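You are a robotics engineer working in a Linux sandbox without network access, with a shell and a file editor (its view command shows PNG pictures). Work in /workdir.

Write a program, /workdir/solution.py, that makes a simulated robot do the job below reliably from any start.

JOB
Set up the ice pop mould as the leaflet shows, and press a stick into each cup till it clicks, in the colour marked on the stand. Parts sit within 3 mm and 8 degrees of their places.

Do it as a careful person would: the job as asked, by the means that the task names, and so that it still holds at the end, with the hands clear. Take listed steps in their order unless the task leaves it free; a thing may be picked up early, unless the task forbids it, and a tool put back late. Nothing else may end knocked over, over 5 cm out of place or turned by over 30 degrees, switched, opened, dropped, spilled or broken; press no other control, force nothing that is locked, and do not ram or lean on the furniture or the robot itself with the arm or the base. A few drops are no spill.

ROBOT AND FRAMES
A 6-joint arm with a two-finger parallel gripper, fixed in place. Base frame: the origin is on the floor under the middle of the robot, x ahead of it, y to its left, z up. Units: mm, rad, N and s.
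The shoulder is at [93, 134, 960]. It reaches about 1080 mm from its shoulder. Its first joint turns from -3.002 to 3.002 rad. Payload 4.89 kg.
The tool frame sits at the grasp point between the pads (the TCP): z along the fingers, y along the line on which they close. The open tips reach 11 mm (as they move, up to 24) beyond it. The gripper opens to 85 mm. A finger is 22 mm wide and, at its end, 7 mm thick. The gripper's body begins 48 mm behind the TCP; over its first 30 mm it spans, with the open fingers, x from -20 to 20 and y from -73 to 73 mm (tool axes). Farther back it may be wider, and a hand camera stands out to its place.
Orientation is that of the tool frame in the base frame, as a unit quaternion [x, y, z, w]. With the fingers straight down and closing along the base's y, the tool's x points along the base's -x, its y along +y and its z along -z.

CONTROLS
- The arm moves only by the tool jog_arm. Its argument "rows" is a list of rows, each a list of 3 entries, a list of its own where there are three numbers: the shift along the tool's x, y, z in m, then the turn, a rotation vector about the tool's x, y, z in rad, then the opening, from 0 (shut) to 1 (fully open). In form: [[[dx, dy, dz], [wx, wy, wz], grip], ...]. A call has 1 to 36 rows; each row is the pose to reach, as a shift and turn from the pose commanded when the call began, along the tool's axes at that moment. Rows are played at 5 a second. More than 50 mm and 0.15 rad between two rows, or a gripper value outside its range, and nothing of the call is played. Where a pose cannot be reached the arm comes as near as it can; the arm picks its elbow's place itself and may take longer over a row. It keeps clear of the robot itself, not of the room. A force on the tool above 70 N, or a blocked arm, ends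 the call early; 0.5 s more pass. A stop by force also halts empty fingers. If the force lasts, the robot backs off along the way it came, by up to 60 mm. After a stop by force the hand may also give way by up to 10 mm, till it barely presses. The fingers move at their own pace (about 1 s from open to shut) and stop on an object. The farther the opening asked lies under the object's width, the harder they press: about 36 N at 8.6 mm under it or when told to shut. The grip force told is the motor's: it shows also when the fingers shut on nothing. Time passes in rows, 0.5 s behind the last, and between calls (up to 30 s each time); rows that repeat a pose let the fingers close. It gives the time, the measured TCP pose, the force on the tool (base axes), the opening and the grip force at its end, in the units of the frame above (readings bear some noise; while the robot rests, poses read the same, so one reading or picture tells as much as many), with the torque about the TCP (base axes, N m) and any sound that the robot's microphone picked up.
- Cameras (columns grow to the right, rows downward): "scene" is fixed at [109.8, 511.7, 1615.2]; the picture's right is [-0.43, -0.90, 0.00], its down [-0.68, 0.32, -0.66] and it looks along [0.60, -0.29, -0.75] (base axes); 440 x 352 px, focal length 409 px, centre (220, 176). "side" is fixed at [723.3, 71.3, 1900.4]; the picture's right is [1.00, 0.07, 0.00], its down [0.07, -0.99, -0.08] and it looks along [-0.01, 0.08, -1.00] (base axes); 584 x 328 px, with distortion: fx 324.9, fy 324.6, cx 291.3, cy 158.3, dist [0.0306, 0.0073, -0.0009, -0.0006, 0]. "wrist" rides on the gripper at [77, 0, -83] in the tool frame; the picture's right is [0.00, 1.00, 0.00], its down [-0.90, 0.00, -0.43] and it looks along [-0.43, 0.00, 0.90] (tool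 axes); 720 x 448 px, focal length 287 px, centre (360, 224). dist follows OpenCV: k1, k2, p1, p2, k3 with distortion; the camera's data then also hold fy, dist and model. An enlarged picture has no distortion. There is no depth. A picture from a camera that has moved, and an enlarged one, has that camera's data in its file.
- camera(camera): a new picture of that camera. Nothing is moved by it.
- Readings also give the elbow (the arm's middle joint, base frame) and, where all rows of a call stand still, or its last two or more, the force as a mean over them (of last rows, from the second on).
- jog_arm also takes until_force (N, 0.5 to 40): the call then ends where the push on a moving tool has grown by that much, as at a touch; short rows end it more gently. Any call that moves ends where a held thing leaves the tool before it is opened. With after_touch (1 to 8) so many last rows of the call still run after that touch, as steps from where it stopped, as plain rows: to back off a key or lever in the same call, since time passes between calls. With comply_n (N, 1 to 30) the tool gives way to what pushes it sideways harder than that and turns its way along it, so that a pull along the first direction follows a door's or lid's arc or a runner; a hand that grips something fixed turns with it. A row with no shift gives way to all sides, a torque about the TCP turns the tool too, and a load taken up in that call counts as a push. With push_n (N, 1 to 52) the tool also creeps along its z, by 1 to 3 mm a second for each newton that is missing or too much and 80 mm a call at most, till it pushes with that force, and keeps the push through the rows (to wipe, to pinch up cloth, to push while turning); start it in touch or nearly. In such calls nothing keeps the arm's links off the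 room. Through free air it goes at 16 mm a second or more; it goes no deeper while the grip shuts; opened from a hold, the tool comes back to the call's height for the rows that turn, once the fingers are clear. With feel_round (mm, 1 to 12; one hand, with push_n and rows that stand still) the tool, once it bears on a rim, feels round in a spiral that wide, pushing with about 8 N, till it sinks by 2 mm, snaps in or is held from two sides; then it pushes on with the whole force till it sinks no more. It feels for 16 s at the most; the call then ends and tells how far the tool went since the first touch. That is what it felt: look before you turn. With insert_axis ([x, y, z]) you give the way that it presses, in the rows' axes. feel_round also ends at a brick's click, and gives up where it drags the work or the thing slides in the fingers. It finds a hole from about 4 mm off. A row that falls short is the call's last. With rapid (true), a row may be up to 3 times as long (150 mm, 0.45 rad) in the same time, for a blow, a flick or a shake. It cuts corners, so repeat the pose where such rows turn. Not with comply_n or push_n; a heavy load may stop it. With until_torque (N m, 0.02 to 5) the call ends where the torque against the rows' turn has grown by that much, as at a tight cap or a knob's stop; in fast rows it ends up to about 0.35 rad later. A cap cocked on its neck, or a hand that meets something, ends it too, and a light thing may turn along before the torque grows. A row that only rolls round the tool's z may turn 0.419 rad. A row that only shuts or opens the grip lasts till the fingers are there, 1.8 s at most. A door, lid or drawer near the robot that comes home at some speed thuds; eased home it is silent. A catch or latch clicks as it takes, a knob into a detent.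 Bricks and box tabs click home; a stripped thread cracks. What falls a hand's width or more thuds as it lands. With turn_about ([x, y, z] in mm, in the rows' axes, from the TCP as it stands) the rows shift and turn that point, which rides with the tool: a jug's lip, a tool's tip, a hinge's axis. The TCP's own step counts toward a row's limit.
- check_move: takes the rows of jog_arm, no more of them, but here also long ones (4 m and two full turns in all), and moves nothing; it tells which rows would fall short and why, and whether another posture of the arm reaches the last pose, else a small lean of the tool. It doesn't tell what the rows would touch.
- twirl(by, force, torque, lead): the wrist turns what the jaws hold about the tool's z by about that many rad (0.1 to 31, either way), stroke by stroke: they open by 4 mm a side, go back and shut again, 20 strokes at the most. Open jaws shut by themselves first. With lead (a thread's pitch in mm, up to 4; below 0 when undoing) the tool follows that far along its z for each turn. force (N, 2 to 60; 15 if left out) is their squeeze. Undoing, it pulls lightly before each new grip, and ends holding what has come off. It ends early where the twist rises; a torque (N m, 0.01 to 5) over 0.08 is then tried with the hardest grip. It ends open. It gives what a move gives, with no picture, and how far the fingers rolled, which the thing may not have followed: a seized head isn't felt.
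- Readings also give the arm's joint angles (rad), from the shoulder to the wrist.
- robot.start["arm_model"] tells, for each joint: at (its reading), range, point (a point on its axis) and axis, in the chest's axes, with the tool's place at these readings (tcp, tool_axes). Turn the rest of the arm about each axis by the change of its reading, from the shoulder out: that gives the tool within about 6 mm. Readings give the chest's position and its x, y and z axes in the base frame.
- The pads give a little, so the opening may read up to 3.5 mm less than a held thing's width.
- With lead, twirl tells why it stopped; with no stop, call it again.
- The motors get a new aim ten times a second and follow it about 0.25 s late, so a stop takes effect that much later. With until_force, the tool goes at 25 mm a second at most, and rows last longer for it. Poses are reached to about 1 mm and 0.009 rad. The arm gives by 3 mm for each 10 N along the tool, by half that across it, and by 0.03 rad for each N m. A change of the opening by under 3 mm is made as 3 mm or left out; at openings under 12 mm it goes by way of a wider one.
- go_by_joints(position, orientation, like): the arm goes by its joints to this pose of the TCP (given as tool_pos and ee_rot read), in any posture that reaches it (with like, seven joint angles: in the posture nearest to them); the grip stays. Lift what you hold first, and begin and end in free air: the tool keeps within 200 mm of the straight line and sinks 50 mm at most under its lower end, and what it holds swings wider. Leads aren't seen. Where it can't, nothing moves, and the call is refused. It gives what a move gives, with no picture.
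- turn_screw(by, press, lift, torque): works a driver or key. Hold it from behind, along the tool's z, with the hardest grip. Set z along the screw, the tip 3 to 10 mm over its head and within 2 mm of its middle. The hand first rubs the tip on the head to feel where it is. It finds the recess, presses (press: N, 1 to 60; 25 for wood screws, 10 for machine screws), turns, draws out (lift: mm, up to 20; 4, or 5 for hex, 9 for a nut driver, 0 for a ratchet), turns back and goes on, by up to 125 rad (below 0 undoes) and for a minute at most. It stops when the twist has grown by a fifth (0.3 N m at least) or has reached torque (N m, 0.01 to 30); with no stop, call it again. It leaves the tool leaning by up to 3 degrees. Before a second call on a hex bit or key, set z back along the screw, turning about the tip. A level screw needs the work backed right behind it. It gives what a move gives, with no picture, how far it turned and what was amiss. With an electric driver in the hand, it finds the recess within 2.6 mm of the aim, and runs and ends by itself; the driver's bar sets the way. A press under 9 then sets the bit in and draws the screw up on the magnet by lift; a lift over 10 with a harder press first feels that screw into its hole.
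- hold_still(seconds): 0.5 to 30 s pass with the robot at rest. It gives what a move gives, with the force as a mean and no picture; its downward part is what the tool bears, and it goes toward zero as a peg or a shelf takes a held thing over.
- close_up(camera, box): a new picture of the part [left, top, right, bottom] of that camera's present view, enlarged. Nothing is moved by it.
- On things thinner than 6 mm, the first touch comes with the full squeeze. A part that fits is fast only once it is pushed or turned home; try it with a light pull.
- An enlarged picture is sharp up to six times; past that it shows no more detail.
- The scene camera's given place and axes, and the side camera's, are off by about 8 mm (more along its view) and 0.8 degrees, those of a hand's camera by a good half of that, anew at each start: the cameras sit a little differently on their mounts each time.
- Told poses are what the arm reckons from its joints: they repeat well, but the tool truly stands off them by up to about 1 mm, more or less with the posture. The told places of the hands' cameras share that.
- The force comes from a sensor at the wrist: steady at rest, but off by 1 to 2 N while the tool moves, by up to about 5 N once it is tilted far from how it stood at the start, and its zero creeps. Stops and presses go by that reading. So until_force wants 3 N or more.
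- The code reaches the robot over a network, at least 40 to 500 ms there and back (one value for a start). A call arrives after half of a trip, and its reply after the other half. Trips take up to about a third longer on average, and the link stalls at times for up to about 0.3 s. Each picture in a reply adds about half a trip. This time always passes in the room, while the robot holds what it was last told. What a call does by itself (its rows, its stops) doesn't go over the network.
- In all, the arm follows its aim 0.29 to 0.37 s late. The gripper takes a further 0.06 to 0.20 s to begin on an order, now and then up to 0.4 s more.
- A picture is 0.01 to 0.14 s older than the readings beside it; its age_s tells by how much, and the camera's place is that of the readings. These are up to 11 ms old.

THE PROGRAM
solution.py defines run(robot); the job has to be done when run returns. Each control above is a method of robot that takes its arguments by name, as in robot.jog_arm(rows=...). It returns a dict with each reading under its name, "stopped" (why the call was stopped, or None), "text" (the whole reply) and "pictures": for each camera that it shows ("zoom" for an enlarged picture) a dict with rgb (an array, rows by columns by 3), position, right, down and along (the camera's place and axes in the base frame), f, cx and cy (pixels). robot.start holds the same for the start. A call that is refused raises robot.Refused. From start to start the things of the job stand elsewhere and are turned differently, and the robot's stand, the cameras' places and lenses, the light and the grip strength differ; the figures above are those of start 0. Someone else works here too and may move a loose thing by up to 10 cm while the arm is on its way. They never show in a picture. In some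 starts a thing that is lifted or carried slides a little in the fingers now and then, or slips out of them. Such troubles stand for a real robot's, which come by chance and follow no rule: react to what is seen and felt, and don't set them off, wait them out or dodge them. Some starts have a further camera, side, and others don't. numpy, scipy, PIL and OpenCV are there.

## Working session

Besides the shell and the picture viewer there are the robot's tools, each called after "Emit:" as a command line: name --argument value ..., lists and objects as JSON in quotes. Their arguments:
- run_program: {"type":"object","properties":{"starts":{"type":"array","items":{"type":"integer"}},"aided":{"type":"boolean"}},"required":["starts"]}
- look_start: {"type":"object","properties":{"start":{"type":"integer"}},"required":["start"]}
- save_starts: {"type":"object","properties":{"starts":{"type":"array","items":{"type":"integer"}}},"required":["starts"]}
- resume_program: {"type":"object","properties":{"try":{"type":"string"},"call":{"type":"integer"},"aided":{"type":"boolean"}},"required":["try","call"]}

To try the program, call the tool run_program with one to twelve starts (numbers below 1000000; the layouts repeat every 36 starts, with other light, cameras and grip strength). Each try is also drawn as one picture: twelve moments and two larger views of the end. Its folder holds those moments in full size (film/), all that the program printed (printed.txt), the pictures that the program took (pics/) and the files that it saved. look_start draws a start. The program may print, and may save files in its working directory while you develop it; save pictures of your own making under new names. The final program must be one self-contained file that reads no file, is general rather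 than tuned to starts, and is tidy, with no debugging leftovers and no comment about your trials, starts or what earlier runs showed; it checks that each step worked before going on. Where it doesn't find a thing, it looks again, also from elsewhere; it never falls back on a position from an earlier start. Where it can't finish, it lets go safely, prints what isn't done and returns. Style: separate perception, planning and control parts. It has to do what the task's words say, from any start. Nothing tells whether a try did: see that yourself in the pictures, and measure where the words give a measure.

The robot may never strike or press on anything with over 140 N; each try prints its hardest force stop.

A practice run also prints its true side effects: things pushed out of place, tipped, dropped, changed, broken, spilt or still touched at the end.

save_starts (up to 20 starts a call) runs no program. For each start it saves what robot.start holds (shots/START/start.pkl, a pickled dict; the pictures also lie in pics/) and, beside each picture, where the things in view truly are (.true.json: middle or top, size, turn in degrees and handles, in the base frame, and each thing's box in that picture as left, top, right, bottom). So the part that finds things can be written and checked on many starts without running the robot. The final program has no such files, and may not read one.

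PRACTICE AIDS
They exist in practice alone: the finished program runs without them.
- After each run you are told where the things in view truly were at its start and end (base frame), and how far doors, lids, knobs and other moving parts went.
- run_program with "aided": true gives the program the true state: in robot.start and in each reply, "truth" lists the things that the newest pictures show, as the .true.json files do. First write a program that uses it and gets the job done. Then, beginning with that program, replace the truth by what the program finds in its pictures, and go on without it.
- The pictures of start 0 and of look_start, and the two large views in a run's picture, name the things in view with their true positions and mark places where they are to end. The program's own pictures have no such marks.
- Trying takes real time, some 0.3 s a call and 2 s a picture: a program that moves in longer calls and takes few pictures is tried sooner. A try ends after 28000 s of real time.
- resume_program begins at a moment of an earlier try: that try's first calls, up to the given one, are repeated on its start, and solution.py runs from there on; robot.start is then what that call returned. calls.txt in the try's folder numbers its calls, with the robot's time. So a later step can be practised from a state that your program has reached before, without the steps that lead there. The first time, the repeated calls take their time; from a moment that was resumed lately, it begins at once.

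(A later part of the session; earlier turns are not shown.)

```bash
cd /workdir && ls -la . src && wc -l src/*.py && cat src/a_geometry.py src/b_shapes.py
```

```text
.:
total 156
drwxr-xr-x  8 agent agent  4096 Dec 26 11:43 .
drwxr-xr-x 22 root  root   4096 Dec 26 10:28 ..
-rw-r--r--  1 agent agent   385 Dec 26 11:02 bod2.py
-rw-r--r--  1 agent agent  1277 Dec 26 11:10 dev.py
-rw-r--r--  1 agent agent  5505 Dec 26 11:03 dims.py
-rw-r--r--  1 agent agent  1695 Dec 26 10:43 e1.py
-rw-r--r--  1 agent agent  3126 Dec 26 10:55 e2.py
-rw-r--r--  1 agent agent  1221 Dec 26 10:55 e3.py
-rw-r--r--  1 agent agent   766 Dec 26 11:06 e4.py
-rw-r--r--  1 agent agent  3320 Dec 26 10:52 kin.py
-rw-r--r--  1 agent agent  1383 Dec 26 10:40 lay.py
-rw-r--r--  1 agent agent   708 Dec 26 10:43 mont.py
drwxr-xr-x  2 agent agent  4096 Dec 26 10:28 pics
drwxr-xr-x 19 agent agent  4096 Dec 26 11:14 runs
drwxr-xr-x 38 agent agent  4096 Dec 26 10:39 shots
-rw-r--r--  1 agent agent 27321 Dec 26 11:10 solution.py
drwxr-xr-x  2 agent agent  4096 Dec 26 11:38 src
drwxr-xr-x  3 agent agent  4096 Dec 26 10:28 start0
-rw-r--r--  1 agent agent   728 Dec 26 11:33 t_cal.py
-rw-r--r--  1 agent agent   967 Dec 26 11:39 t_dbg.py
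-rw-r--r--  1 agent agent  2070 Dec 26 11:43 t_find.py
-rw-r--r--  1 agent agent   690 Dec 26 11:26 t_fing.py
-rw-r--r--  1 agent agent  1134 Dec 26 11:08 t_hand.py
-rw-r--r--  1 agent agent   533 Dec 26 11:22 t_loc.py
-rw-r--r--  1 agent agent  2421 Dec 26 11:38 t_plan.py
-rw-r--r--  1 agent agent   752 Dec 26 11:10 t_route.py
-rw-r--r--  1 agent agent  1497 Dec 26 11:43 tl.py
drwxr-xr-x  2 agent agent  4096 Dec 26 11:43 v
-rw-r--r--  1 agent agent  9446 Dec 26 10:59 xl.py
-rw-r--r--  1 agent agent  1759 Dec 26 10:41 xlib.py

src:
total 84
drwxr-xr-x 2 agent agent  4096 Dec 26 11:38 .
drwxr-xr-x 8 agent agent  4096 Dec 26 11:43 ..
-rw-r--r-- 1 agent agent  3010 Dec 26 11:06 a_geometry.py
-rw-r--r-- 1 agent agent 10122 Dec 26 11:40 b_shapes.py
-rw-r--r-- 1 agent agent 13803 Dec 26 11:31 c_fit.py
-rw-r--r-- 1 agent agent 11193 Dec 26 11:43 d_find.py
-rw-r--r-- 1 agent agent 10685 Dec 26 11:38 e_space.py
-rw-r--r-- 1 agent agent 13667 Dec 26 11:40 f_plan.py
-rw-r--r-- 1 agent agent  2872 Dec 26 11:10 g_arm.py
  108 src/a_geometry.py
  213 src/b_shapes.py
  271 src/c_fit.py
  206 src/d_find.py
  205 src/e_space.py
  294 src/f_plan.py
   71 src/g_arm.py
 1368 total
"""Sets up the ice pop mould: two rails, six cups and six sticks, in the leaflet's order.

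The file has five parts: geometry, the shapes of the things, perception, planning and control.
Lengths are in mm, angles in rad. Poses are 4 x 4 matrices. Most of the work is done in the
board's frame: x along the board, y away from the labelled side, z up from the table top.
"""
import functools
import itertools
from dataclasses import dataclass

import cv2
import numpy as np
from scipy import ndimage
from scipy.spatial import ConvexHull
from scipy.spatial.transform import Rotation

# ======================================================================================
# Geometry
# ======================================================================================

X, Y, Z = np.eye(3)
rad = np.radians


def unit(v):
    v = np.asarray(v, float)
    return v / np.maximum(np.linalg.norm(v, axis=-1, keepdims=True), 1e-12)


def pose(position=(0, 0, 0), axes=None):
    result = np.eye(4)
    result[:3, 3] = position
    if axes is not None:
        result[:3, :3] = axes
    return result


def shift(x=0.0, y=0.0, z=0.0):
    return pose((x, y, z))


def turn(vector):
    return pose(axes=Rotation.from_rotvec(vector).as_matrix())


def nudge(step):
    """The pose made of a shift (first three numbers) and a rotation vector (last three)."""
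    return pose(step[:3], Rotation.from_rotvec(step[3:6]).as_matrix())


def step_between(a, b):
    """The shift and rotation vector, in the axes of a, that lead from pose a to pose b."""
    relative = invert(a) @ b
    return np.r_[relative[:3, 3], Rotation.from_matrix(relative[:3, :3]).as_rotvec()]


def invert(T):
    return pose(-T[:3, :3].T @ T[:3, 3], T[:3, :3].T)


def apply(T, points):
    """Points moved by a pose, or by each pose of a stack."""
    points = np.asarray(points, float)
    if T.ndim == 2:
        return points @ T[:3, :3].T + T[:3, 3]
    return points @ np.swapaxes(T[:, :3, :3], 1, 2) + T[:, None, :3, 3]


def axes_from(z, x_hint):
    """Axes with the given z, and with x as near to the hint as can be."""
    z = unit(z)
    y = np.cross(z, x_hint)
    if np.linalg.norm(y) < 1e-6:
        y = np.cross(z, np.roll(x_hint, 1))
    y = unit(y)
    return np.column_stack([np.cross(y, z), y, z])


def heading(angle):
    return np.array([np.cos(angle), np.sin(angle), 0.0])


def yaw_of(T):
    return np.arctan2(T[1, 0], T[0, 0])


def tilt_of(T):
    return np.arccos(np.clip(T[2, 2], -1, 1))


def wrap(angle, period=2 * np.pi):
    return (angle + period / 2) % period - period / 2


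def distance(a, b):
    return float(np.linalg.norm(a[:3, 3] - b[:3, 3]))


def circle(radius, z=0.0, centre=(0, 0), count=24):
    angles = np.arange(count) * 2 * np.pi / count
    return np.column_stack([centre[0] + radius * np.cos(angles),
                            centre[1] + radius * np.sin(angles), np.full(count, float(z))])


def line(a, b, count):
    return np.linspace(np.asarray(a, float), np.asarray(b, float), count)


# ======================================================================================
# Shapes of the things
# ======================================================================================

BEVELS = unit([d for d in itertools.product((-1, 0, 1), repeat=3) if any(d)])
EDGE_SPACING = 2.5


class Solid:
    """A convex piece, kept as the planes that bound it."""

    def __init__(self, points):
        points = np.asarray(points, float)
        self.hull = ConvexHull(points)
        self.points = points[self.hull.vertices]
        normals = np.vstack([self.hull.equations[:, :3], BEVELS])
        self.normals = unit(np.unique(normals.round(3) + 0.0, axis=0))
        self.offsets = (self.points @ self.normals.T).max(0)
        self.low, self.high = self.points.min(0), self.points.max(0)

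    def gap(self, points):
        """About how far each point lies outside the piece; below zero inside it."""
        return (points @ self.normals.T - self.offsets).max(-1)

    def entry(self, eye, points, grow=0.0):
        """Where the ray from the eye (0) to each point (1) enters the piece; inf if it misses."""
        rays = points - eye
        to_middle = (self.low + self.high) / 2 - eye
        radius = np.linalg.norm(self.high - self.low) / 2 + 2 * abs(grow)
        near = np.linalg.norm(np.cross(unit(rays), to_middle), axis=1) < radius
        result = np.full(len(points), np.inf)
        if near.any():
            slope = rays[near] @ self.normals.T + 1e-9
            crossing = (self.offsets + grow - self.normals @ eye) / slope
            enter = np.where(slope < 0, crossing, -np.inf).max(1)
            leave = np.where(slope > 0, crossing, np.inf).min(1)
            result[near] = np.where((enter < leave) & (leave > 0), enter, np.inf)
        return result

    def edges(self):
        """Rows of point, tangent and the normals of the two faces that meet there."""
        rows, hull = [], self.hull
        for i, neighbours in enumerate(hull.neighbors):
            for j in neighbours[neighbours > i]:
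                first, second = hull.equations[i, :3], hull.equations[j, :3]
                if first @ second < 0.9999:
                    a, b = hull.points[np.intersect1d(hull.simplices[i], hull.simplices[j])]
                    count = int(np.clip(np.linalg.norm(b - a) / EDGE_SPACING, 1, 40))
                    rows += [(a + (b - a) * (k + 0.5) / count, unit(b - a), first, second)
                             for k in range(count)]
        return np.array(rows)


def box(xs, ys, zs):
    return Solid(list(itertools.product(xs, ys, zs)))


def lathe(profile, centre=(0, 0), count=24):
    """A round piece from pairs of radius and height."""
    return Solid(np.vstack([circle(r, z, centre, count) for r, z in profile]))


def loft(levels):
    """A piece of oblong section, from half length, half width and height at each level."""
    return Solid([(sx * x, sy * y, z) for x, y, z in levels for sx in (-1, 1) for sy in (-1, 1)])


def mouth(radius, z, centre=(0, 0), up=1):
    """The edge rows of a round hole in a face that looks up (or down)."""
    count = int(np.clip(2 * np.pi * radius / EDGE_SPACING, 16, 36))
    outward = circle(1, count=count)
    return np.stack([circle(radius, z, centre, count), np.cross(Z, outward),
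                     np.tile(up * Z, (count, 1)), -outward], 1)


class Shape:
    """A thing's convex pieces, and the edges and coloured probe points by which it is found."""

    def __init__(self, solids=(), mouths=(), plain=(), probes=()):
        self.solids = list(solids) + list(plain)
        self.probes = np.vstack(probes) if len(probes) else None
        groups = [solid.edges() for solid in solids] + list(mouths)
        self.edges = np.concatenate(groups) if groups else np.zeros((0, 4, 3))
        self.is_mouth = np.arange(len(self.edges)) >= len(self.edges) - sum(map(len, mouths))
        self.corners = np.vstack([solid.points for solid in self.solids])


BOARD_TOP = 9.0
BOARD_X, BOARD_Y = (-340, 340), (-67.5, 137.5)
RACK_TOP = 71.0
RACK_X, RACK_ROWS, RACK_HALF_WIDTH = (150, 330), (-43.5, 25.5), 20
RACK_HOLES = [(x, y) for y in RACK_ROWS for x in (175, 240, 305)]
RAIL_RESTS = [(-225, 101.5), (225, 101.5)]
REST_TOP = 21.0
BOARD = Shape(
    [box(RACK_X, (y - RACK_HALF_WIDTH, y + RACK_HALF_WIDTH), (BOARD_TOP, RACK_TOP)) for y in RACK_ROWS],
    [mouth(7.2, RACK_TOP, hole) for hole in RACK_HOLES],
    [box(BOARD_X, BOARD_Y, (0, BOARD_TOP))]
    + [box((x + dx - 6, x + dx + 6), (y - 26, y + 26), (BOARD_TOP, REST_TOP))
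       for x, y in RAIL_RESTS for dx in (-55, 55)],
    [line((155, y + dy, RACK_TOP), (325, y + dy, RACK_TOP), 5) for y in RACK_ROWS for dy in (-15, 15)])

WALL_TOP, PEG_TOP = 74.0, 91.0
PEG_X, ROW_Y = 100.0, 32.0
CUP_XS = (-56.0, 0.0, 56.0)
STAND = Shape(
    [box((s * 92, s * 108), (-64, 64), (0, WALL_TOP)) for s in (-1, 1)]
    + [box((-92, 92), (-64, 64), (0, 6)), box((-92, 92), (-64, -61), (6, 38))]
    + [lathe([(3.0, WALL_TOP), (3.0, PEG_TOP - 1.5), (1.5, PEG_TOP)], (sx * PEG_X, sy * ROW_Y), 12)
       for sx in (-1, 1) for sy in (-1, 1)],
    probes=[line((x, -60, z), (x, 60, z), 6) for x, z in ((-104, WALL_TOP), (-50, 6), (50, 6), (104, WALL_TOP))])
LABEL = Shape(plain=[box((-86, 86), (-66, -62), (19, 39))])
LABEL_HEIGHT = 29.0

RAIL_HALF = np.array([110.0, 22.0, 5.0])
RAIL = Shape(
    [box(*np.outer(RAIL_HALF, (-1, 1)))],
    [mouth(radius, up * RAIL_HALF[2], (x, 0), up) for up in (1, -1)
     for radius, xs in ((16.0, CUP_XS), (3.4, (-PEG_X, PEG_X))) for x in xs],
    probes=[line((-107, y, 3), (107, y, 3), 9) for y in (-19, 19)] + [line((-84, 0, 3), (84, 0, 3), 4)])

CUP_HEIGHT, COLLAR_FOOT, COLLAR_RADIUS, CUP_BORE = 82.0, 70.0, 19.7, 13.45
CUP = Shape(
    [lathe([(12.0, 0), (13.2, 1.5), (15.5, COLLAR_FOOT)]),
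     lathe([(COLLAR_RADIUS, COLLAR_FOOT), (COLLAR_RADIUS, CUP_HEIGHT)])],
    [mouth(CUP_BORE, CUP_HEIGHT)],
    probes=[circle(r, z, count=n) for r, z, n in ((11, 3, 6), (12, 25, 5), (13, 50, 5), (18, 72, 8), (18, 80, 8))])

# A stick's origin lies in the middle of its disc's underside; z points to the handle's end.
STICK_TIP, PLUG_FOOT, DISC_TOP, HANDLE_TOP, DISC_RADIUS = -61.0, -5.0, 4.0, 38.0, 19.6
HANDLE_HALF = np.array([11.0, 6.0])
STICK = Shape(
    [lathe([(DISC_RADIUS - 1, 0), (DISC_RADIUS, 1), (DISC_RADIUS, DISC_TOP - 1), (DISC_RADIUS - 1, DISC_TOP)]),
     lathe([(11.0, PLUG_FOOT), (12.6, PLUG_FOOT + 2), (12.6, 0)]),
     loft([(2.0, 1.6, STICK_TIP), (3.8, 1.6, STICK_TIP + 6), (3.8, 1.6, PLUG_FOOT)]),
     Solid([(sx * (x - cut_x), sy * (HANDLE_HALF[1] - cut_y), z)
            for x, z in ((9.8, DISC_TOP), (11.0, 31), (9.6, 35.5), (5.5, HANDLE_TOP))
            for cut_x, cut_y in ((0, 1.3), (1.3, 0)) for sx in (-1, 1) for sy in (-1, 1)])],
    probes=[line((0, 0, -57), (0, 0, -10), 10), circle(17.5, 2, count=12), circle(9, -3, count=4)]
    + [line((x, y, 10), (x, y, 33), 4) for x in (-8.5, 8.5) for y in (-4, 4)])


@dataclass(eq=False)
class Body:
    """A thing on the table. A part that has been put in its place knows its seat."""
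    kind: str
    shape: Shape
    pose: np.ndarray
    tint: str = None
    seat: object = None
    tries: int = 0

    def at(self, new_pose):
        return Body(self.kind, self.shape, new_pose, self.tint)

    @property
    def middle(self):
        return apply(self.pose, (self.shape.corners.min(0) + self.shape.corners.max(0)) / 2)

    def entry(self, eye, points, grow=0.0):
        inverse = invert(self.pose)
        eye, points = apply(inverse, eye), apply(inverse, points)
        return np.min([solid.entry(eye, points, grow) for solid in self.shape.solids], axis=0)

    def gap(self, points):
        local = apply(invert(self.pose), points)
        return np.min([solid.gap(local) for solid in self.shape.solids], axis=0)


def beads(a, b, radius):
    """Balls (rows of x, y, z and radius) that fill a rod."""
    count = int(np.linalg.norm(np.subtract(b, a)) / (0.9 * radius)) + 2
    return np.column_stack([line(a, b, count), np.full(count, radius)])


LOAD_BALLS = dict(
    rail=np.vstack([beads((-104, y, 0), (104, y, 0), 8.0)[::2] for y in (-16, 0, 16)]),
    cup=np.vstack([beads((0, 0, 13), (0, 0, 45), 16.0), beads((0, 0, 60), (0, 0, 70), 21.0)]),
    stick=np.vstack([beads((0, 0, -58), (0, 0, -6), 4.5), beads((0, 0, 4), (0, 0, 28), 12.0),
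                     np.column_stack([circle(15.5, 2, count=14), np.full(14, 5.0)])]))

FULL_OPENING = 85.0
CAMERA_IN_TOOL = pose((77.0, 0.0, -82.2), axes_from((-0.4302, 0, 0.9027), Y))


def finger_tip(opening):
    """How far the tips reach beyond the TCP at an opening; the linkage swings them forward."""
    return np.sqrt(57.5 ** 2 - (opening / 2 - 5.6) ** 2) - 33.0


@functools.lru_cache(maxsize=None)
def hand_balls(opening):
    """The gripper and its camera as balls in the tool frame: the finger pads, and all the rest."""
    face, tip = opening / 2, finger_tip(opening)
    inner = np.array([face + 7.6, tip - 44.0])
    outer = inner + (18.0, -6.5)
    swing = 0.8 * (1 - opening / FULL_OPENING) - 0.117
    crank = np.array([30.6 + 31.7 * np.cos(swing), -83.5 + 31.7 * np.sin(swing)])
    pads = [beads((x, face + 3.7, tip - 3.7), (x, face + 3.7, tip - 35), 3.7)[::2] for x in (-7.3, 0, 7.3)]
    pads += [beads((-9.5, face + y, tip - 1.5), (9.5, face + y, tip - 1.5), 1.5)[::5] for y in (1.5, 5.5)]
    links = [((face + 8, tip - 11), (face + 9.5, tip - 33), 5.0, (-3, 3)),
             (inner + (4, 6), outer, 6.0, (-8, 0, 8)),
             (inner, (13.2, -77.5), 7.5, (-13, 0, 13)),
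             (outer, crank, 6.0, (-8, 0, 8)),
             (crank, (30.6, -83.5), 9.0, (-4, 4))]
    rest = [beads((x, *a), (x, *b), radius) for a, b, radius, xs in links for x in xs]
    pads, rest = (np.vstack([np.vstack(group) * (1, side, 1, 1) for side in (1, -1)]) for group in (pads, rest))
    body = [beads((0, 0, -100), (0, 0, -150), 42.0), beads((0, -18, -88), (0, 18, -88), 29.0),
            beads((84, -5, -96), (84, 5, -96), 21.0), beads((40, 0, -122), (80, 0, -105), 12.0)]
    body += [beads((-42, y, -108), (-42, y, -82), 17.0) for y in (-8, 8)]
    return pads, np.vstack([rest] + body)
```

```bash
cd /workdir && cat src/c_fit.py
```

```text
# ======================================================================================
# Perception: pictures, and the fitting of shapes to them
# ======================================================================================

TABLE_COLOUR = np.array([125.0, 112.0, 88.0])   # colours are scaled so that the table reads this
STICK_TINTS = ("red", "yellow", "green")
CELL = 3                                        # pixels to one cell of a depth picture
PALM_SLOPE = 0.69                               # the hand camera's rays below this meet the palm


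def ramp(value, low, high):
    return np.clip((value - low) / (high - low), 0, 1)


def tint_maps(rgb):
    """For each colour of the job, how well each pixel agrees with it, from 0 to 1."""
    r, g, b = np.moveaxis(cv2.GaussianBlur(rgb, (0, 0), 0.6), -1, 0)
    total = r + g + b + 1
    u, v = (r - g) / total, (b - (r + g) / 2) / total
    lit = ramp(total, 35, 60)
    red = ramp(u + 1.1 * v, -0.02, 0.04) * ramp(u, 0.08, 0.13) * ramp(-v - 0.3 * u, 0, 0.03)
    brown = ramp(-v - 0.9 * u, -0.02, 0.01) * ramp(-v - 1.8 * u, 0.09, 0.06)
    maps = dict(
        red=red,
        yellow=ramp(-v - 1.8 * u, 0.055, 0.11) * ramp(u, 0, 0.04),
        green=ramp(-u, 0.02, 0.07) * ramp(-v, 0.02, 0.05),
        blue=ramp(v, 0.03, 0.1) * ramp(-u, 0.015, 0.05),
        white=ramp(v, -0.078, -0.058) * ramp(v, 0.07, 0.04) * ramp(abs(u), 0.05, 0.035) * ramp(total, 110, 170),
        wood=brown * ramp(u, 0.08, 0.11),
        table=brown * ramp(u, 0.12, 0.1) * ramp(u, 0.005, 0.02) * ramp(-v, 0.055, 0.07))
    return {name: (lit * value).astype(np.float32) for name, value in maps.items()}


def sample(image, pixels):
    """Bilinear look-up of an array of pixel positions."""
    flat = np.reshape(pixels, (-1, 2)).astype(np.float32) - 0.5
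    padded = np.resize(flat, (len(flat) // 1024 + 1, 1024, 2))
    values = cv2.remap(image, padded, None, cv2.INTER_LINEAR, borderMode=cv2.BORDER_REPLICATE)
    return values.reshape((-1,) + image.shape[2:])[:len(flat)].reshape(pixels.shape[:-1] + image.shape[2:])


def told_camera(picture):
    axes = np.column_stack([picture["right"], picture["down"], picture["along"]])
    return pose(picture["position"], Rotation.from_matrix(axes).as_matrix())


class Lens:
    """What the pictures of one camera share: how it sits off its told place, and its colour cast."""

    def __init__(self):
        self.mount = np.eye(4)
        self.gain = np.ones(3)


class View:
    """One picture. The gripper's opening is given for pictures that show the hand."""

    def __init__(self, picture, frame, lens, opening=None):
        self.rgb, self.lens, self.opening = picture["rgb"], lens, opening
        self.focal, self.centre = picture["f"], np.array([picture["cx"], picture["cy"]], float)
        self.size = np.array(self.rgb.shape[1::-1])
        self.told = invert(frame) @ told_camera(picture)
        self.slack = np.eye(4)
        self._tints = (None, None)

    @property
    def camera(self):
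        return self.told @ self.lens.mount @ self.slack

    @property
    def tool(self):
        return self.told @ invert(CAMERA_IN_TOOL)

    def soft(self):
        return cv2.GaussianBlur(np.sqrt(self.rgb.astype(np.float32) + 8), (0, 0), 0.8)

    @property
    def tints(self):
        if self._tints[0] is not self.lens.gain:
            self._tints = self.lens.gain, tint_maps((self.rgb * self.lens.gain).astype(np.float32))
        return self._tints[1]

    def project(self, points):
        local = apply(invert(self.camera), points)
        depth = local[..., 2]
        return local[..., :2] * (self.focal / np.maximum(depth, 1))[..., None] + self.centre, depth

    def rays(self, pixels):
        """Directions in the camera's axes, scaled to a depth of one."""
        return np.concatenate([(pixels - self.centre) / self.focal, np.ones(pixels.shape[:-1] + (1,))], -1)

    def depths(self, bodies, blank=()):
        """A coarse depth picture of the hand and the bodies. Blank bodies hide all on their rays."""
        columns, rows = self.size // CELL + 1
        result = np.full((rows, columns), 1e4, np.float32)
        rays = self.rays((np.moveaxis(np.mgrid[:rows, :columns][::-1], 0, -1) + 0.5) * CELL)
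        for body in list(bodies) + list(blank):
            camera = invert(body.pose) @ self.camera
            for solid in body.shape.solids:
                cells = self.project(apply(body.pose, solid.points))[0] / CELL
                left, top = np.clip(cells.min(0), 0, (columns, rows)).astype(int)
                right, bottom = np.clip(cells.max(0) + 1, 0, (columns, rows)).astype(int)
                part = result[top:bottom, left:right]
                if part.size:
                    points = apply(camera, rays[top:bottom, left:right].reshape(-1, 3))
                    depth = solid.entry(camera[:3, 3], points).reshape(part.shape)
                    np.minimum(part, np.where(np.isfinite(depth) & (body in blank), 0, depth), out=part)
        if self.opening is not None:
            hand = np.full_like(result, 1e4)
            balls = np.vstack(hand_balls(float(round(self.opening))))
            pixels, depth = self.project(apply(self.tool, balls[:, :3]))
            hand[rays[..., 1] > PALM_SLOPE] = 0
            for i in np.argsort(-depth):
                if depth[i] > 2 * balls[i, 3]:
                    size = 1.15 * balls[i, 3] * self.focal / depth[i] / CELL + 0.5
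                    cv2.circle(hand, (pixels[i] / CELL).astype(int), int(size), float(depth[i] - balls[i, 3]), -1)
            result = np.minimum(result, hand)
        return cv2.erode(result, np.ones((3, 3), np.uint8))

    def sight(self, points, depths, border=0):
        """The pixels of points, and whether each is in plain view."""
        pixels, depth = self.project(points)
        inside = np.clip(pixels, border, self.size - 1 - border)
        cells = (inside / CELL).astype(int)
        seen = (inside == pixels).all(-1) & (depth > 20) & (depth < depths[cells[..., 1], cells[..., 0]] + 4)
        return inside, seen


class Evidence:
    """What several views say about where a colour is, apart from what known bodies account for."""

    def __init__(self, views, tint, bodies, blank=()):
        alike = [body for body in bodies
                 if body.tint == tint or body in blank or (body.kind == "label" and tint in STICK_TINTS)]
        others = [body for body in bodies if body not in alike]
        self.tint = tint
        self.views = [(view, view.depths(others, alike)) for view in views]

    def at(self, points):
        """For each point, the sum of the agreement and the number of views that see it."""
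        agreement, count = np.zeros((2,) + points.shape[:-1], np.float32)
        for view, depths in self.views:
            pixels, seen = view.sight(points, depths)
            pixels = pixels.astype(int)
            agreement += seen * view.tints[self.tint][pixels[..., 1], pixels[..., 0]]
            count += seen
        return agreement, count

    def score(self, poses, probes):
        agreement, count = self.at(apply(poses, probes))
        return (agreement - 0.55 * count).mean(1)


def scatter(poses, spread, random):
    """The poses, each shifted and turned at random in its own axes."""
    steps = random.normal(size=(len(poses), 6)) * spread
    moves = np.tile(np.eye(4), (len(poses), 1, 1))
    moves[:, :3, :3], moves[:, :3, 3] = Rotation.from_rotvec(steps[:, 3:]).as_matrix(), steps[:, :3]
    return poses @ moves


def search(score, poses, spread, rounds=12, kept=24, tried=400):
    """The best-scoring pose, found by breeding from the best of the given ones."""
    random = np.random.default_rng(0)
    for scale in np.geomspace(1, 0.1, rounds):
        best = poses[np.argsort(-score(poses))[:kept]]
        poses = np.concatenate([best, scatter(best[np.arange(tried) % len(best)], scale * np.array(spread), random)])
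    return poses[np.argmax(score(poses))]


@dataclass
class EdgeMatch:
    """Edge points of a body (in its frame and in the camera's) and the picture's edges beside them."""
    points: np.ndarray
    in_camera: np.ndarray
    slopes: np.ndarray      # how the offset in pixels changes as the point moves, in the camera's axes
    offsets: np.ndarray     # pixels from the point to the picture's edge
    weights: np.ndarray
    found: np.ndarray       # whether a fitting edge lies right at the point


def match_edges(view, body, depths, reach):
    """Looks across each visible edge of the body, as far as reach, for an edge in the picture."""
    to_camera = invert(view.camera) @ body.pose
    eye, edges = invert(to_camera)[:3, 3], body.shape.edges
    facing = np.einsum("ij,ikj->ik", eye - edges[:, 0], edges[:, 2:]) > 0
    outline = facing[:, 0] != facing[:, 1]
    crease = facing.all(1) & (np.sum(edges[:, 2] * edges[:, 3], 1) < 0.5)
    keep = np.flatnonzero(np.where(body.shape.is_mouth, facing[:, 0], outline | crease))
    keep = keep[view.sight(apply(body.pose, edges[keep, 0]), depths, border=6)[1]]
    keep = keep[body.at(np.eye(4)).entry(eye, edges[keep, 0], grow=-0.3) > 0.995]
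    if not len(keep):
        return None
    edges, outline = edges[keep], outline[keep]
    points = apply(to_camera, edges[:, 0])
    pixels, scale = view.project(apply(body.pose, edges[:, 0]))[0], view.focal / points[:, 2]
    outward = np.cross(edges[:, 1], edges[:, 0] - eye)
    outward *= np.sign(np.sum(outward * (edges[:, 2] + edges[:, 3]), 1))[:, None]
    normals = unit((outward @ to_camera[:3, :3].T)[:, :2])

    span = int(max(2, reach * np.median(scale)))
    steps = np.arange(-span - 3, span + 4.0)
    across = pixels[:, None] + steps[:, None] * normals[:, None]
    tangents = (normals[:, ::-1] * (1, -1))[:, None]
    profile = sum(sample(view.soft, across + along * tangents) for along in (-1.5, 0, 1.5)) / 3
    strength = np.linalg.norm(profile[:, 2:] - profile[:, :-2], axis=2)
    before, middle, after = strength[:, 1:-3], strength[:, 2:-2], strength[:, 3:-1]
    tint = sample(view.tints[body.tint], across)
    inner = np.maximum(tint[:, :-6], tint[:, 1:-5])
    outer = np.minimum(tint[:, 5:-1], tint[:, 6:])
    fitting = np.where(outline[:, None], 0.2 + 0.4 * inner + 0.6 * np.maximum(inner - outer, 0),
                       0.3 + 0.5 * np.maximum(inner, outer))
    steps = steps[3:-3]
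    merit = ((middle >= before) & (middle >= after) & (middle > 0.3)) * np.sqrt(middle) * fitting
    best = np.arange(len(keep)), np.argmax(merit * np.exp(-0.5 * (steps / (0.8 * span)) ** 2), 1)
    bend = np.minimum(before[best] - 2 * middle[best] + after[best], -1e-6)
    offsets = steps[best[1]] + np.clip(0.5 * (before[best] - after[best]) / bend, -0.5, 0.5)
    weights = np.minimum(merit[best], 1) / (1 + (offsets / (0.3 * span)) ** 2) / (1 + (0.15 * scale) ** 2)
    slopes = np.column_stack([normals, -np.sum(normals * points[:, :2], 1) / points[:, 2]]) * scale[:, None]
    found = (merit[best] > 0.35) * np.exp(-0.5 * (offsets / (0.7 + 0.4 * scale)) ** 2)
    return EdgeMatch(edges[:, 0], points, slopes, offsets, weights, found)


MOUNT_DOUBT = np.array([5, 5, 6, 0.008, 0.008, 0.008])
VIEW_DOUBT = np.array([1, 1, 1, 0.003, 0.003, 0.003])
FREE = np.array([8, 8, 8, 0.3, 0.3, 0.3])
FLAT = np.array([8, 8, 0.1, 0.0005, 0.0005, 0.1])
EDGE_NOISE = 1.5


def fit(views, doubts, others=(), reaches=(4, 3, 2, 1.5, 1, 1), slack=0):
    """Moves bodies till their edges lie on those in the views.

    doubts maps each body to how far it may be off its present pose (shift and turn, own axes).
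    With slack, the camera's mount is found as well, and each view may be off by about that much.
    Returns, for each body, the share of its visible edge points that lie on an edge, and their number.
    """
    bodies = list(doubts)
    unknowns = [(body, "pose", body.pose.copy(), doubts[body]) for body in bodies]
    if slack:
        unknowns += [(views[0].lens, "mount", np.eye(4), MOUNT_DOUBT)]
        unknowns += [(view, "slack", np.eye(4), slack * VIEW_DOUBT) for view in views]
    slots = np.arange(6 * len(unknowns)).reshape(-1, 6)
    depths = {(view, body): view.depths([other for other in [*others, *bodies] if other is not body])
              for view in views for body in bodies}
    for reach in reaches:
        stiffness = np.concatenate([np.asarray(doubt, float) ** -2 for *_, doubt in unknowns])
        normal = np.diag(stiffness)
        pull = -stiffness * np.concatenate([step_between(prior, getattr(owner, name))
                                            for owner, name, prior, _ in unknowns])
        found = {body: [] for body in bodies}
        for (v, view), (b, body) in itertools.product(enumerate(views), enumerate(bodies)):
            match = match_edges(view, body, depths[view, body], reach)
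            if match is None:
                continue
            slopes = match.slopes @ view.camera[:3, :3].T @ body.pose[:3, :3]
            jacobian, used = np.hstack([slopes, np.cross(match.points, slopes)]), slots[b]
            if slack:
                of_camera = -np.hstack([match.slopes, np.cross(match.in_camera, match.slopes)])
                jacobian = np.hstack([jacobian, of_camera, of_camera])
                used = slots[[b, len(bodies), len(bodies) + 1 + v]].ravel()
            weighted = jacobian.T * match.weights / EDGE_NOISE ** 2
            normal[np.ix_(used, used)] += weighted @ jacobian
            pull[used] += weighted @ match.offsets
            found[body].extend(match.found)
        for (owner, name, *_), step in zip(unknowns, np.linalg.solve(normal, pull).reshape(-1, 6)):
            setattr(owner, name, getattr(owner, name) @ nudge(step))
    return {body: (float(np.mean(values)) if values else 0.0, len(values)) for body, values in found.items()}
```

```bash
cd /workdir && cat src/d_find.py
```

```text
# ======================================================================================
# Perception: finding the things
# ======================================================================================

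SHAPES = dict(stand=STAND, rail=RAIL, cup=CUP, stick=STICK)
RAIL_STARTS = [shift(x, y, REST_TOP + RAIL_HALF[2]) for x, y in RAIL_RESTS]
STAND_START = shift(z=BOARD_TOP)
VOXEL = 6.0
AREA = (-640, 640), (-230, 560)     # the part of the table that is searched, in x and y


def grid(*ranges, step):
    return np.stack(np.meshgrid(*[np.arange(low, high, step) for low, high in ranges], indexing="ij"), -1)


def board_scorer(views):
    """Scores poses of the board by its rack, and by the rails and the stand on it."""
    blue, wood, white = (Evidence(views, tint, ()) for tint in ("blue", "wood", "white"))
    rails = np.vstack([apply(start, RAIL.probes) for start in RAIL_STARTS])
    beside = np.vstack([apply(start, RAIL.probes[:18:2] * (1.15, 1.7, 1)) for start in RAIL_STARTS])
    stand = apply(STAND_START, STAND.probes[::2])
    return lambda poses: (blue.score(poses, rails) - 0.5 * blue.score(poses, beside)
                          + 0.5 * wood.score(poses, BOARD.probes) + 0.2 * white.score(poses, stand))


def locate_board(view):
    """The board's rough pose from one wide picture, or None. Each blue patch is tried as a rail."""
    _, _, sizes, centres = cv2.connectedComponentsWithStats((view.tints["blue"] > 0.5).astype(np.uint8))
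    patches = [i for i in 1 + np.argsort(-sizes[1:, cv2.CC_STAT_AREA])[:10] if sizes[i, cv2.CC_STAT_AREA] > 25]
    turns = np.array([turn(yaw * Z) for yaw in rad(np.arange(0, 360, 5))])
    turns = np.concatenate([turns @ invert(start) @ shift(x) for start in RAIL_STARTS for x in (-50, 0, 50)])
    eye, rays = view.camera[:3, 3], view.rays(centres[patches]) @ view.camera[:3, :3].T
    seeds = [pose(eye + ray * (height - eye[2]) / ray[2]) @ turns
             for ray in rays[rays[:, 2] < -0.2] for height in np.arange(550, min(1000, eye[2] - 150), 30)]
    if not seeds:
        return None
    score = board_scorer([view])
    best = search(score, np.concatenate(seeds), (20, 20, 25, 0, 0, 0.06), rounds=8, kept=60, tried=900)
    seeds = [pose(share * (eye - best[:3, 3]) + x * best[:3, 0]) @ best
             for share in np.linspace(-0.1, 0.2, 31) for x in range(-60, 61, 15)]
    best = search(score, np.array(seeds), (10, 10, 10, 0, 0, 0.03))
    return best if score(best[None])[0] > 0.4 else None


def table_colour(views):
    """The colour of the bare table round the board."""
    places = grid((-400, 400), (-150, 250), (0, 1), step=12.0).reshape(-1, 3)
    places = places[(places[:, 1] < BOARD_Y[0] - 25) | (places[:, 1] > BOARD_Y[1] + 35)]
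    sights = [(view, *view.sight(places, view.depths(()))) for view in views]
    return np.median(np.vstack([sample(view.rgb, pixels[seen]) for view, pixels, seen in sights]), axis=0)


def calibrate(views):
    """Fits the board, the stand, the rails and the camera's mount. Returns the bodies that fit."""
    board_pose = search(board_scorer(views), np.eye(4)[None], (15, 15, 10, 0, 0, 0.04))
    board = Body("board", BOARD, board_pose, "wood")
    bodies = [board, Body("stand", STAND, board_pose @ STAND_START, "white")]
    bodies += [Body("rail", RAIL, board_pose @ start, "blue") for start in RAIL_STARTS]
    for view in views:
        seen_at = search(board_scorer([view]), board_pose[None], (6, 6, 0, 0, 0, 0), rounds=5, tried=150)
        view.slack = invert(view.told) @ board_pose @ invert(seen_at) @ view.told
    for slack, reaches in ((8, (10, 9, 7, 5, 4, 3)), (1, (8, 6, 4, 3)), (0.3, (4, 4, 3, 3)), (0.3, (3, 2, 2, 1.5))):
        doubt = (0.05, 0.05, 0.05, 1e-4, 1e-4, 1e-4) if slack > 1 else (8, 8, 8, 1e-4, 1e-4, 0.05)
        quality = fit(views, dict.fromkeys(bodies, doubt), reaches=reaches, slack=slack)
    return [body for body in bodies if quality[body][0] > 0.4]


def label_of(stand):
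    return Body("label", LABEL, stand.pose)


def read_label(views, stand, bodies):
    """The colour marked on the stand for each column of cups, or None where it is not clear."""
    patch = grid((-15, 16), (-64, -63), (LABEL_HEIGHT - 3, LABEL_HEIGHT + 4), step=3.0).reshape(-1, 3)
    places = apply(stand.pose, patch + np.outer(CUP_XS, X)[:, None])
    facing = [view for view in views if unit(apply(invert(stand.pose), view.camera[:3, 3]) + 64 * Y)[1] < -0.3]
    shares = []
    for tint in STICK_TINTS:
        agreement, count = Evidence(facing, tint, [body for body in bodies if body is not stand]).at(places)
        shares.append(agreement.sum(1) / np.maximum(count.sum(1), 8))
    return [STICK_TINTS[np.argmax(column)] if column.max() > 0.5 else None for column in np.array(shares).T]


def table_top(views):
    """A test for whether points lie behind the table's front edge, from where its colour is seen."""
    places = grid(*AREA, (0, 1), step=10.0)[:, :, 0]
    agreement, count = Evidence(views, "table", ()).at(places)
    bare = ndimage.binary_opening((agreement > 1.5) & (agreement > 0.9 * count), np.ones((2, 2)))
    sides = ConvexHull(cv2.boxPoints(cv2.minAreaRect(places[bare, :2].astype(np.float32)))).equations
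    front = sides[np.argmin(sides[:, 1])]
    return lambda points: points[..., :2] @ front[:2] + front[2] < -8


def seed_poses(kind, place, random, count=1500):
    """Poses in which a thing of this kind might have the given place near its middle."""
    turns = Rotation.random(count, random_state=random).as_matrix()
    level = np.arange(count) < (count if kind in ("rail", "stand") else count // 5)
    turns[level] = Rotation.from_rotvec(np.outer(random.uniform(0, 2 * np.pi, level.sum()), Z)).as_matrix()
    centre, spread = dict(stand=((0, 0, 20), (40, 30, 5)), rail=((0, 0, 0), (50, 8, 3)),
                          cup=((0, 0, 50), (4, 4, 16)), stick=((0, 0, 10), (3, 3, 9)))[kind]
    poses = np.tile(np.eye(4), (count, 1, 1))
    poses[:, :3, :3] = turns
    poses[:, :3, 3] = place - np.einsum("nij,nj->ni", turns, random.normal(centre, spread, (count, 3)))
    return poses


def best_pose(evidence, kind, seeds):
    """The pose, near the seeds, at which the views best show the thing; it may not cut the table."""
    probes = SHAPES[kind].probes
    tilt = 0 if kind in ("rail", "stand") else 0.2

    def score(poses):
        sunk = np.maximum(-apply(poses, probes)[..., 2].min(1), 0)
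        return evidence.score(poses, probes) - 0.03 * sunk

    return search(score, seeds, (4, 4, 5, tilt, tilt, 0.4 if kind == "stick" else 0.1))


def refine(views, body, others, doubt=FREE, reaches=(4, 3, 2, 1.5, 1, 1)):
    """Fits one body's edges, a stick from several turns about its axis. Returns the fit's quality."""
    rolls = rad([0, 45, 90, 135]) if body.kind == "stick" and doubt[5] >= FREE[5] else [0]
    starts = [body.pose]
    if len(rolls) > 1 and rad(6) < tilt_of(body.pose) < rad(45):
        starts.append(pose(apply(body.pose, 15 * Z) - 15 * Z, axes_from(Z, body.pose[:3, 0])))
    trials = [body.at(start @ turn(roll * Z)) for start in starts for roll in rolls]
    results = [fit(views, {trial: doubt}, others, reaches)[trial] for trial in trials]
    best = max(range(len(trials)), key=lambda i: results[i][0])
    body.pose = trials[best].pose
    return results[best]


def shown_share(evidence, body):
    """How much of what can be seen of the body has its colour, and how much can be seen."""
    agreement, count = evidence.at(apply(body.pose, body.shape.probes))
    return agreement.sum() / max(count.sum(), 1), count.mean()


def halo_share(views, body, others):
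    """How much of a narrow band round the body's outline has the body's own colour."""
    ring = np.vstack([circle(radius + 7, z, count=12) for radius, z in ((13, 5), (14, 30), (15, 55), (20, 76))])
    agreement, count = Evidence(views, body.tint, [*others, body]).at(apply(body.pose, ring))
    return agreement.sum() / max(count.sum(), 1)


def find_parts(views, kind, tint, wanted, known, over_table):
    """Finds up to so many further things of one kind and colour, the plainest first."""
    places = grid(AREA[0], (AREA[1][0], 380), (2, 150), step=VOXEL)
    open_places = np.broadcast_to(over_table(places[:, :, :1]), places.shape[:-1]).copy()
    random, found = np.random.default_rng(1), []
    for _ in range(wanted + 8):
        if len(found) == wanted+EXTRA:
            break
        evidence = Evidence(views, tint, known + found)
        agreement, count = evidence.at(places[open_places])
        filled = np.zeros(open_places.shape, np.float32)
        filled[open_places] = ramp(agreement / np.maximum(count, 2), 0.55, 0.95) * ramp(count, -1, 4)
        open_places &= filled > 0
        blobs = ndimage.gaussian_filter(filled, 1.0)
        if kind == "cup":
            blobs = ndimage.gaussian_filter(filled, 1.5) - 1.3 * ndimage.gaussian_filter(filled, 5.0)
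        if blobs.max() < 0.15:
            break
        peak = places[np.unravel_index(np.argmax(blobs), blobs.shape)]
        body = Body(kind, SHAPES[kind], best_pose(evidence, kind, seed_poses(kind, peak, random)), tint)
        edges, _ = refine(views, body, known + found)
        share, sightings = shown_share(evidence, body)
        DEBUG(kind, tint, peak, blobs.max(), show(body), edges, share, sightings, halo_share(views, body, known+found))
        if edges > 0.45 and share > 0.75 and sightings > 0.7:
            found.append(body)
        else:
            open_places &= np.linalg.norm(places - peak, axis=-1) > 35
    return found


class Heap:
    """Things of unknown shape, kept as the distance to them from each point of a grid."""
    STEP = 10.0

    def __init__(self, places, filled):
        self.origin, self.points = places[0, 0, 0], places[filled]
        self.distances = ndimage.distance_transform_edt(~filled) * self.STEP - self.STEP / 2
        self.low, self.high = self.points.min(0) - self.STEP / 2, self.points.max(0) + self.STEP / 2
        self.points = np.array([self.low, self.high])

    def gap(self, points):
        cells = ((points - self.origin) / self.STEP).T
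        return ndimage.map_coordinates(self.distances, cells, order=1, mode="nearest")


def find_clutter(views, known, over_table):
    """Whatever else stands on the table, up to the height at which some view sees past it."""
    places = grid(*AREA, (5, 340), step=Heap.STEP)
    evidence = Evidence(views, "table", known, blank=known)
    agreement, count = evidence.at(places)
    covered = over_table(places[:, :, 0]) & (count[:, :, 0] > 0) & (agreement[:, :, 0] < 0.3)
    patches, count = ndimage.label(ndimage.binary_opening(covered, np.ones((3, 3))))
    levels = places.shape[2]
    heights = np.logical_and.accumulate(agreement < 0.5, axis=2).sum(2) * (patches > 0)
    for patch in (patches == number + 1 for number in range(count)):
        measured = heights[patch][heights[patch] < levels]
        low = len(measured) > 0.6 * patch.sum()
        heights[patch] = np.minimum(heights[patch], np.percentile(measured, 80)) if low else levels
    filled = np.arange(levels) < heights[..., None]
    return [Body("clutter", Shape(plain=[Heap(places, filled)]), np.eye(4))] if filled.any() else []
```

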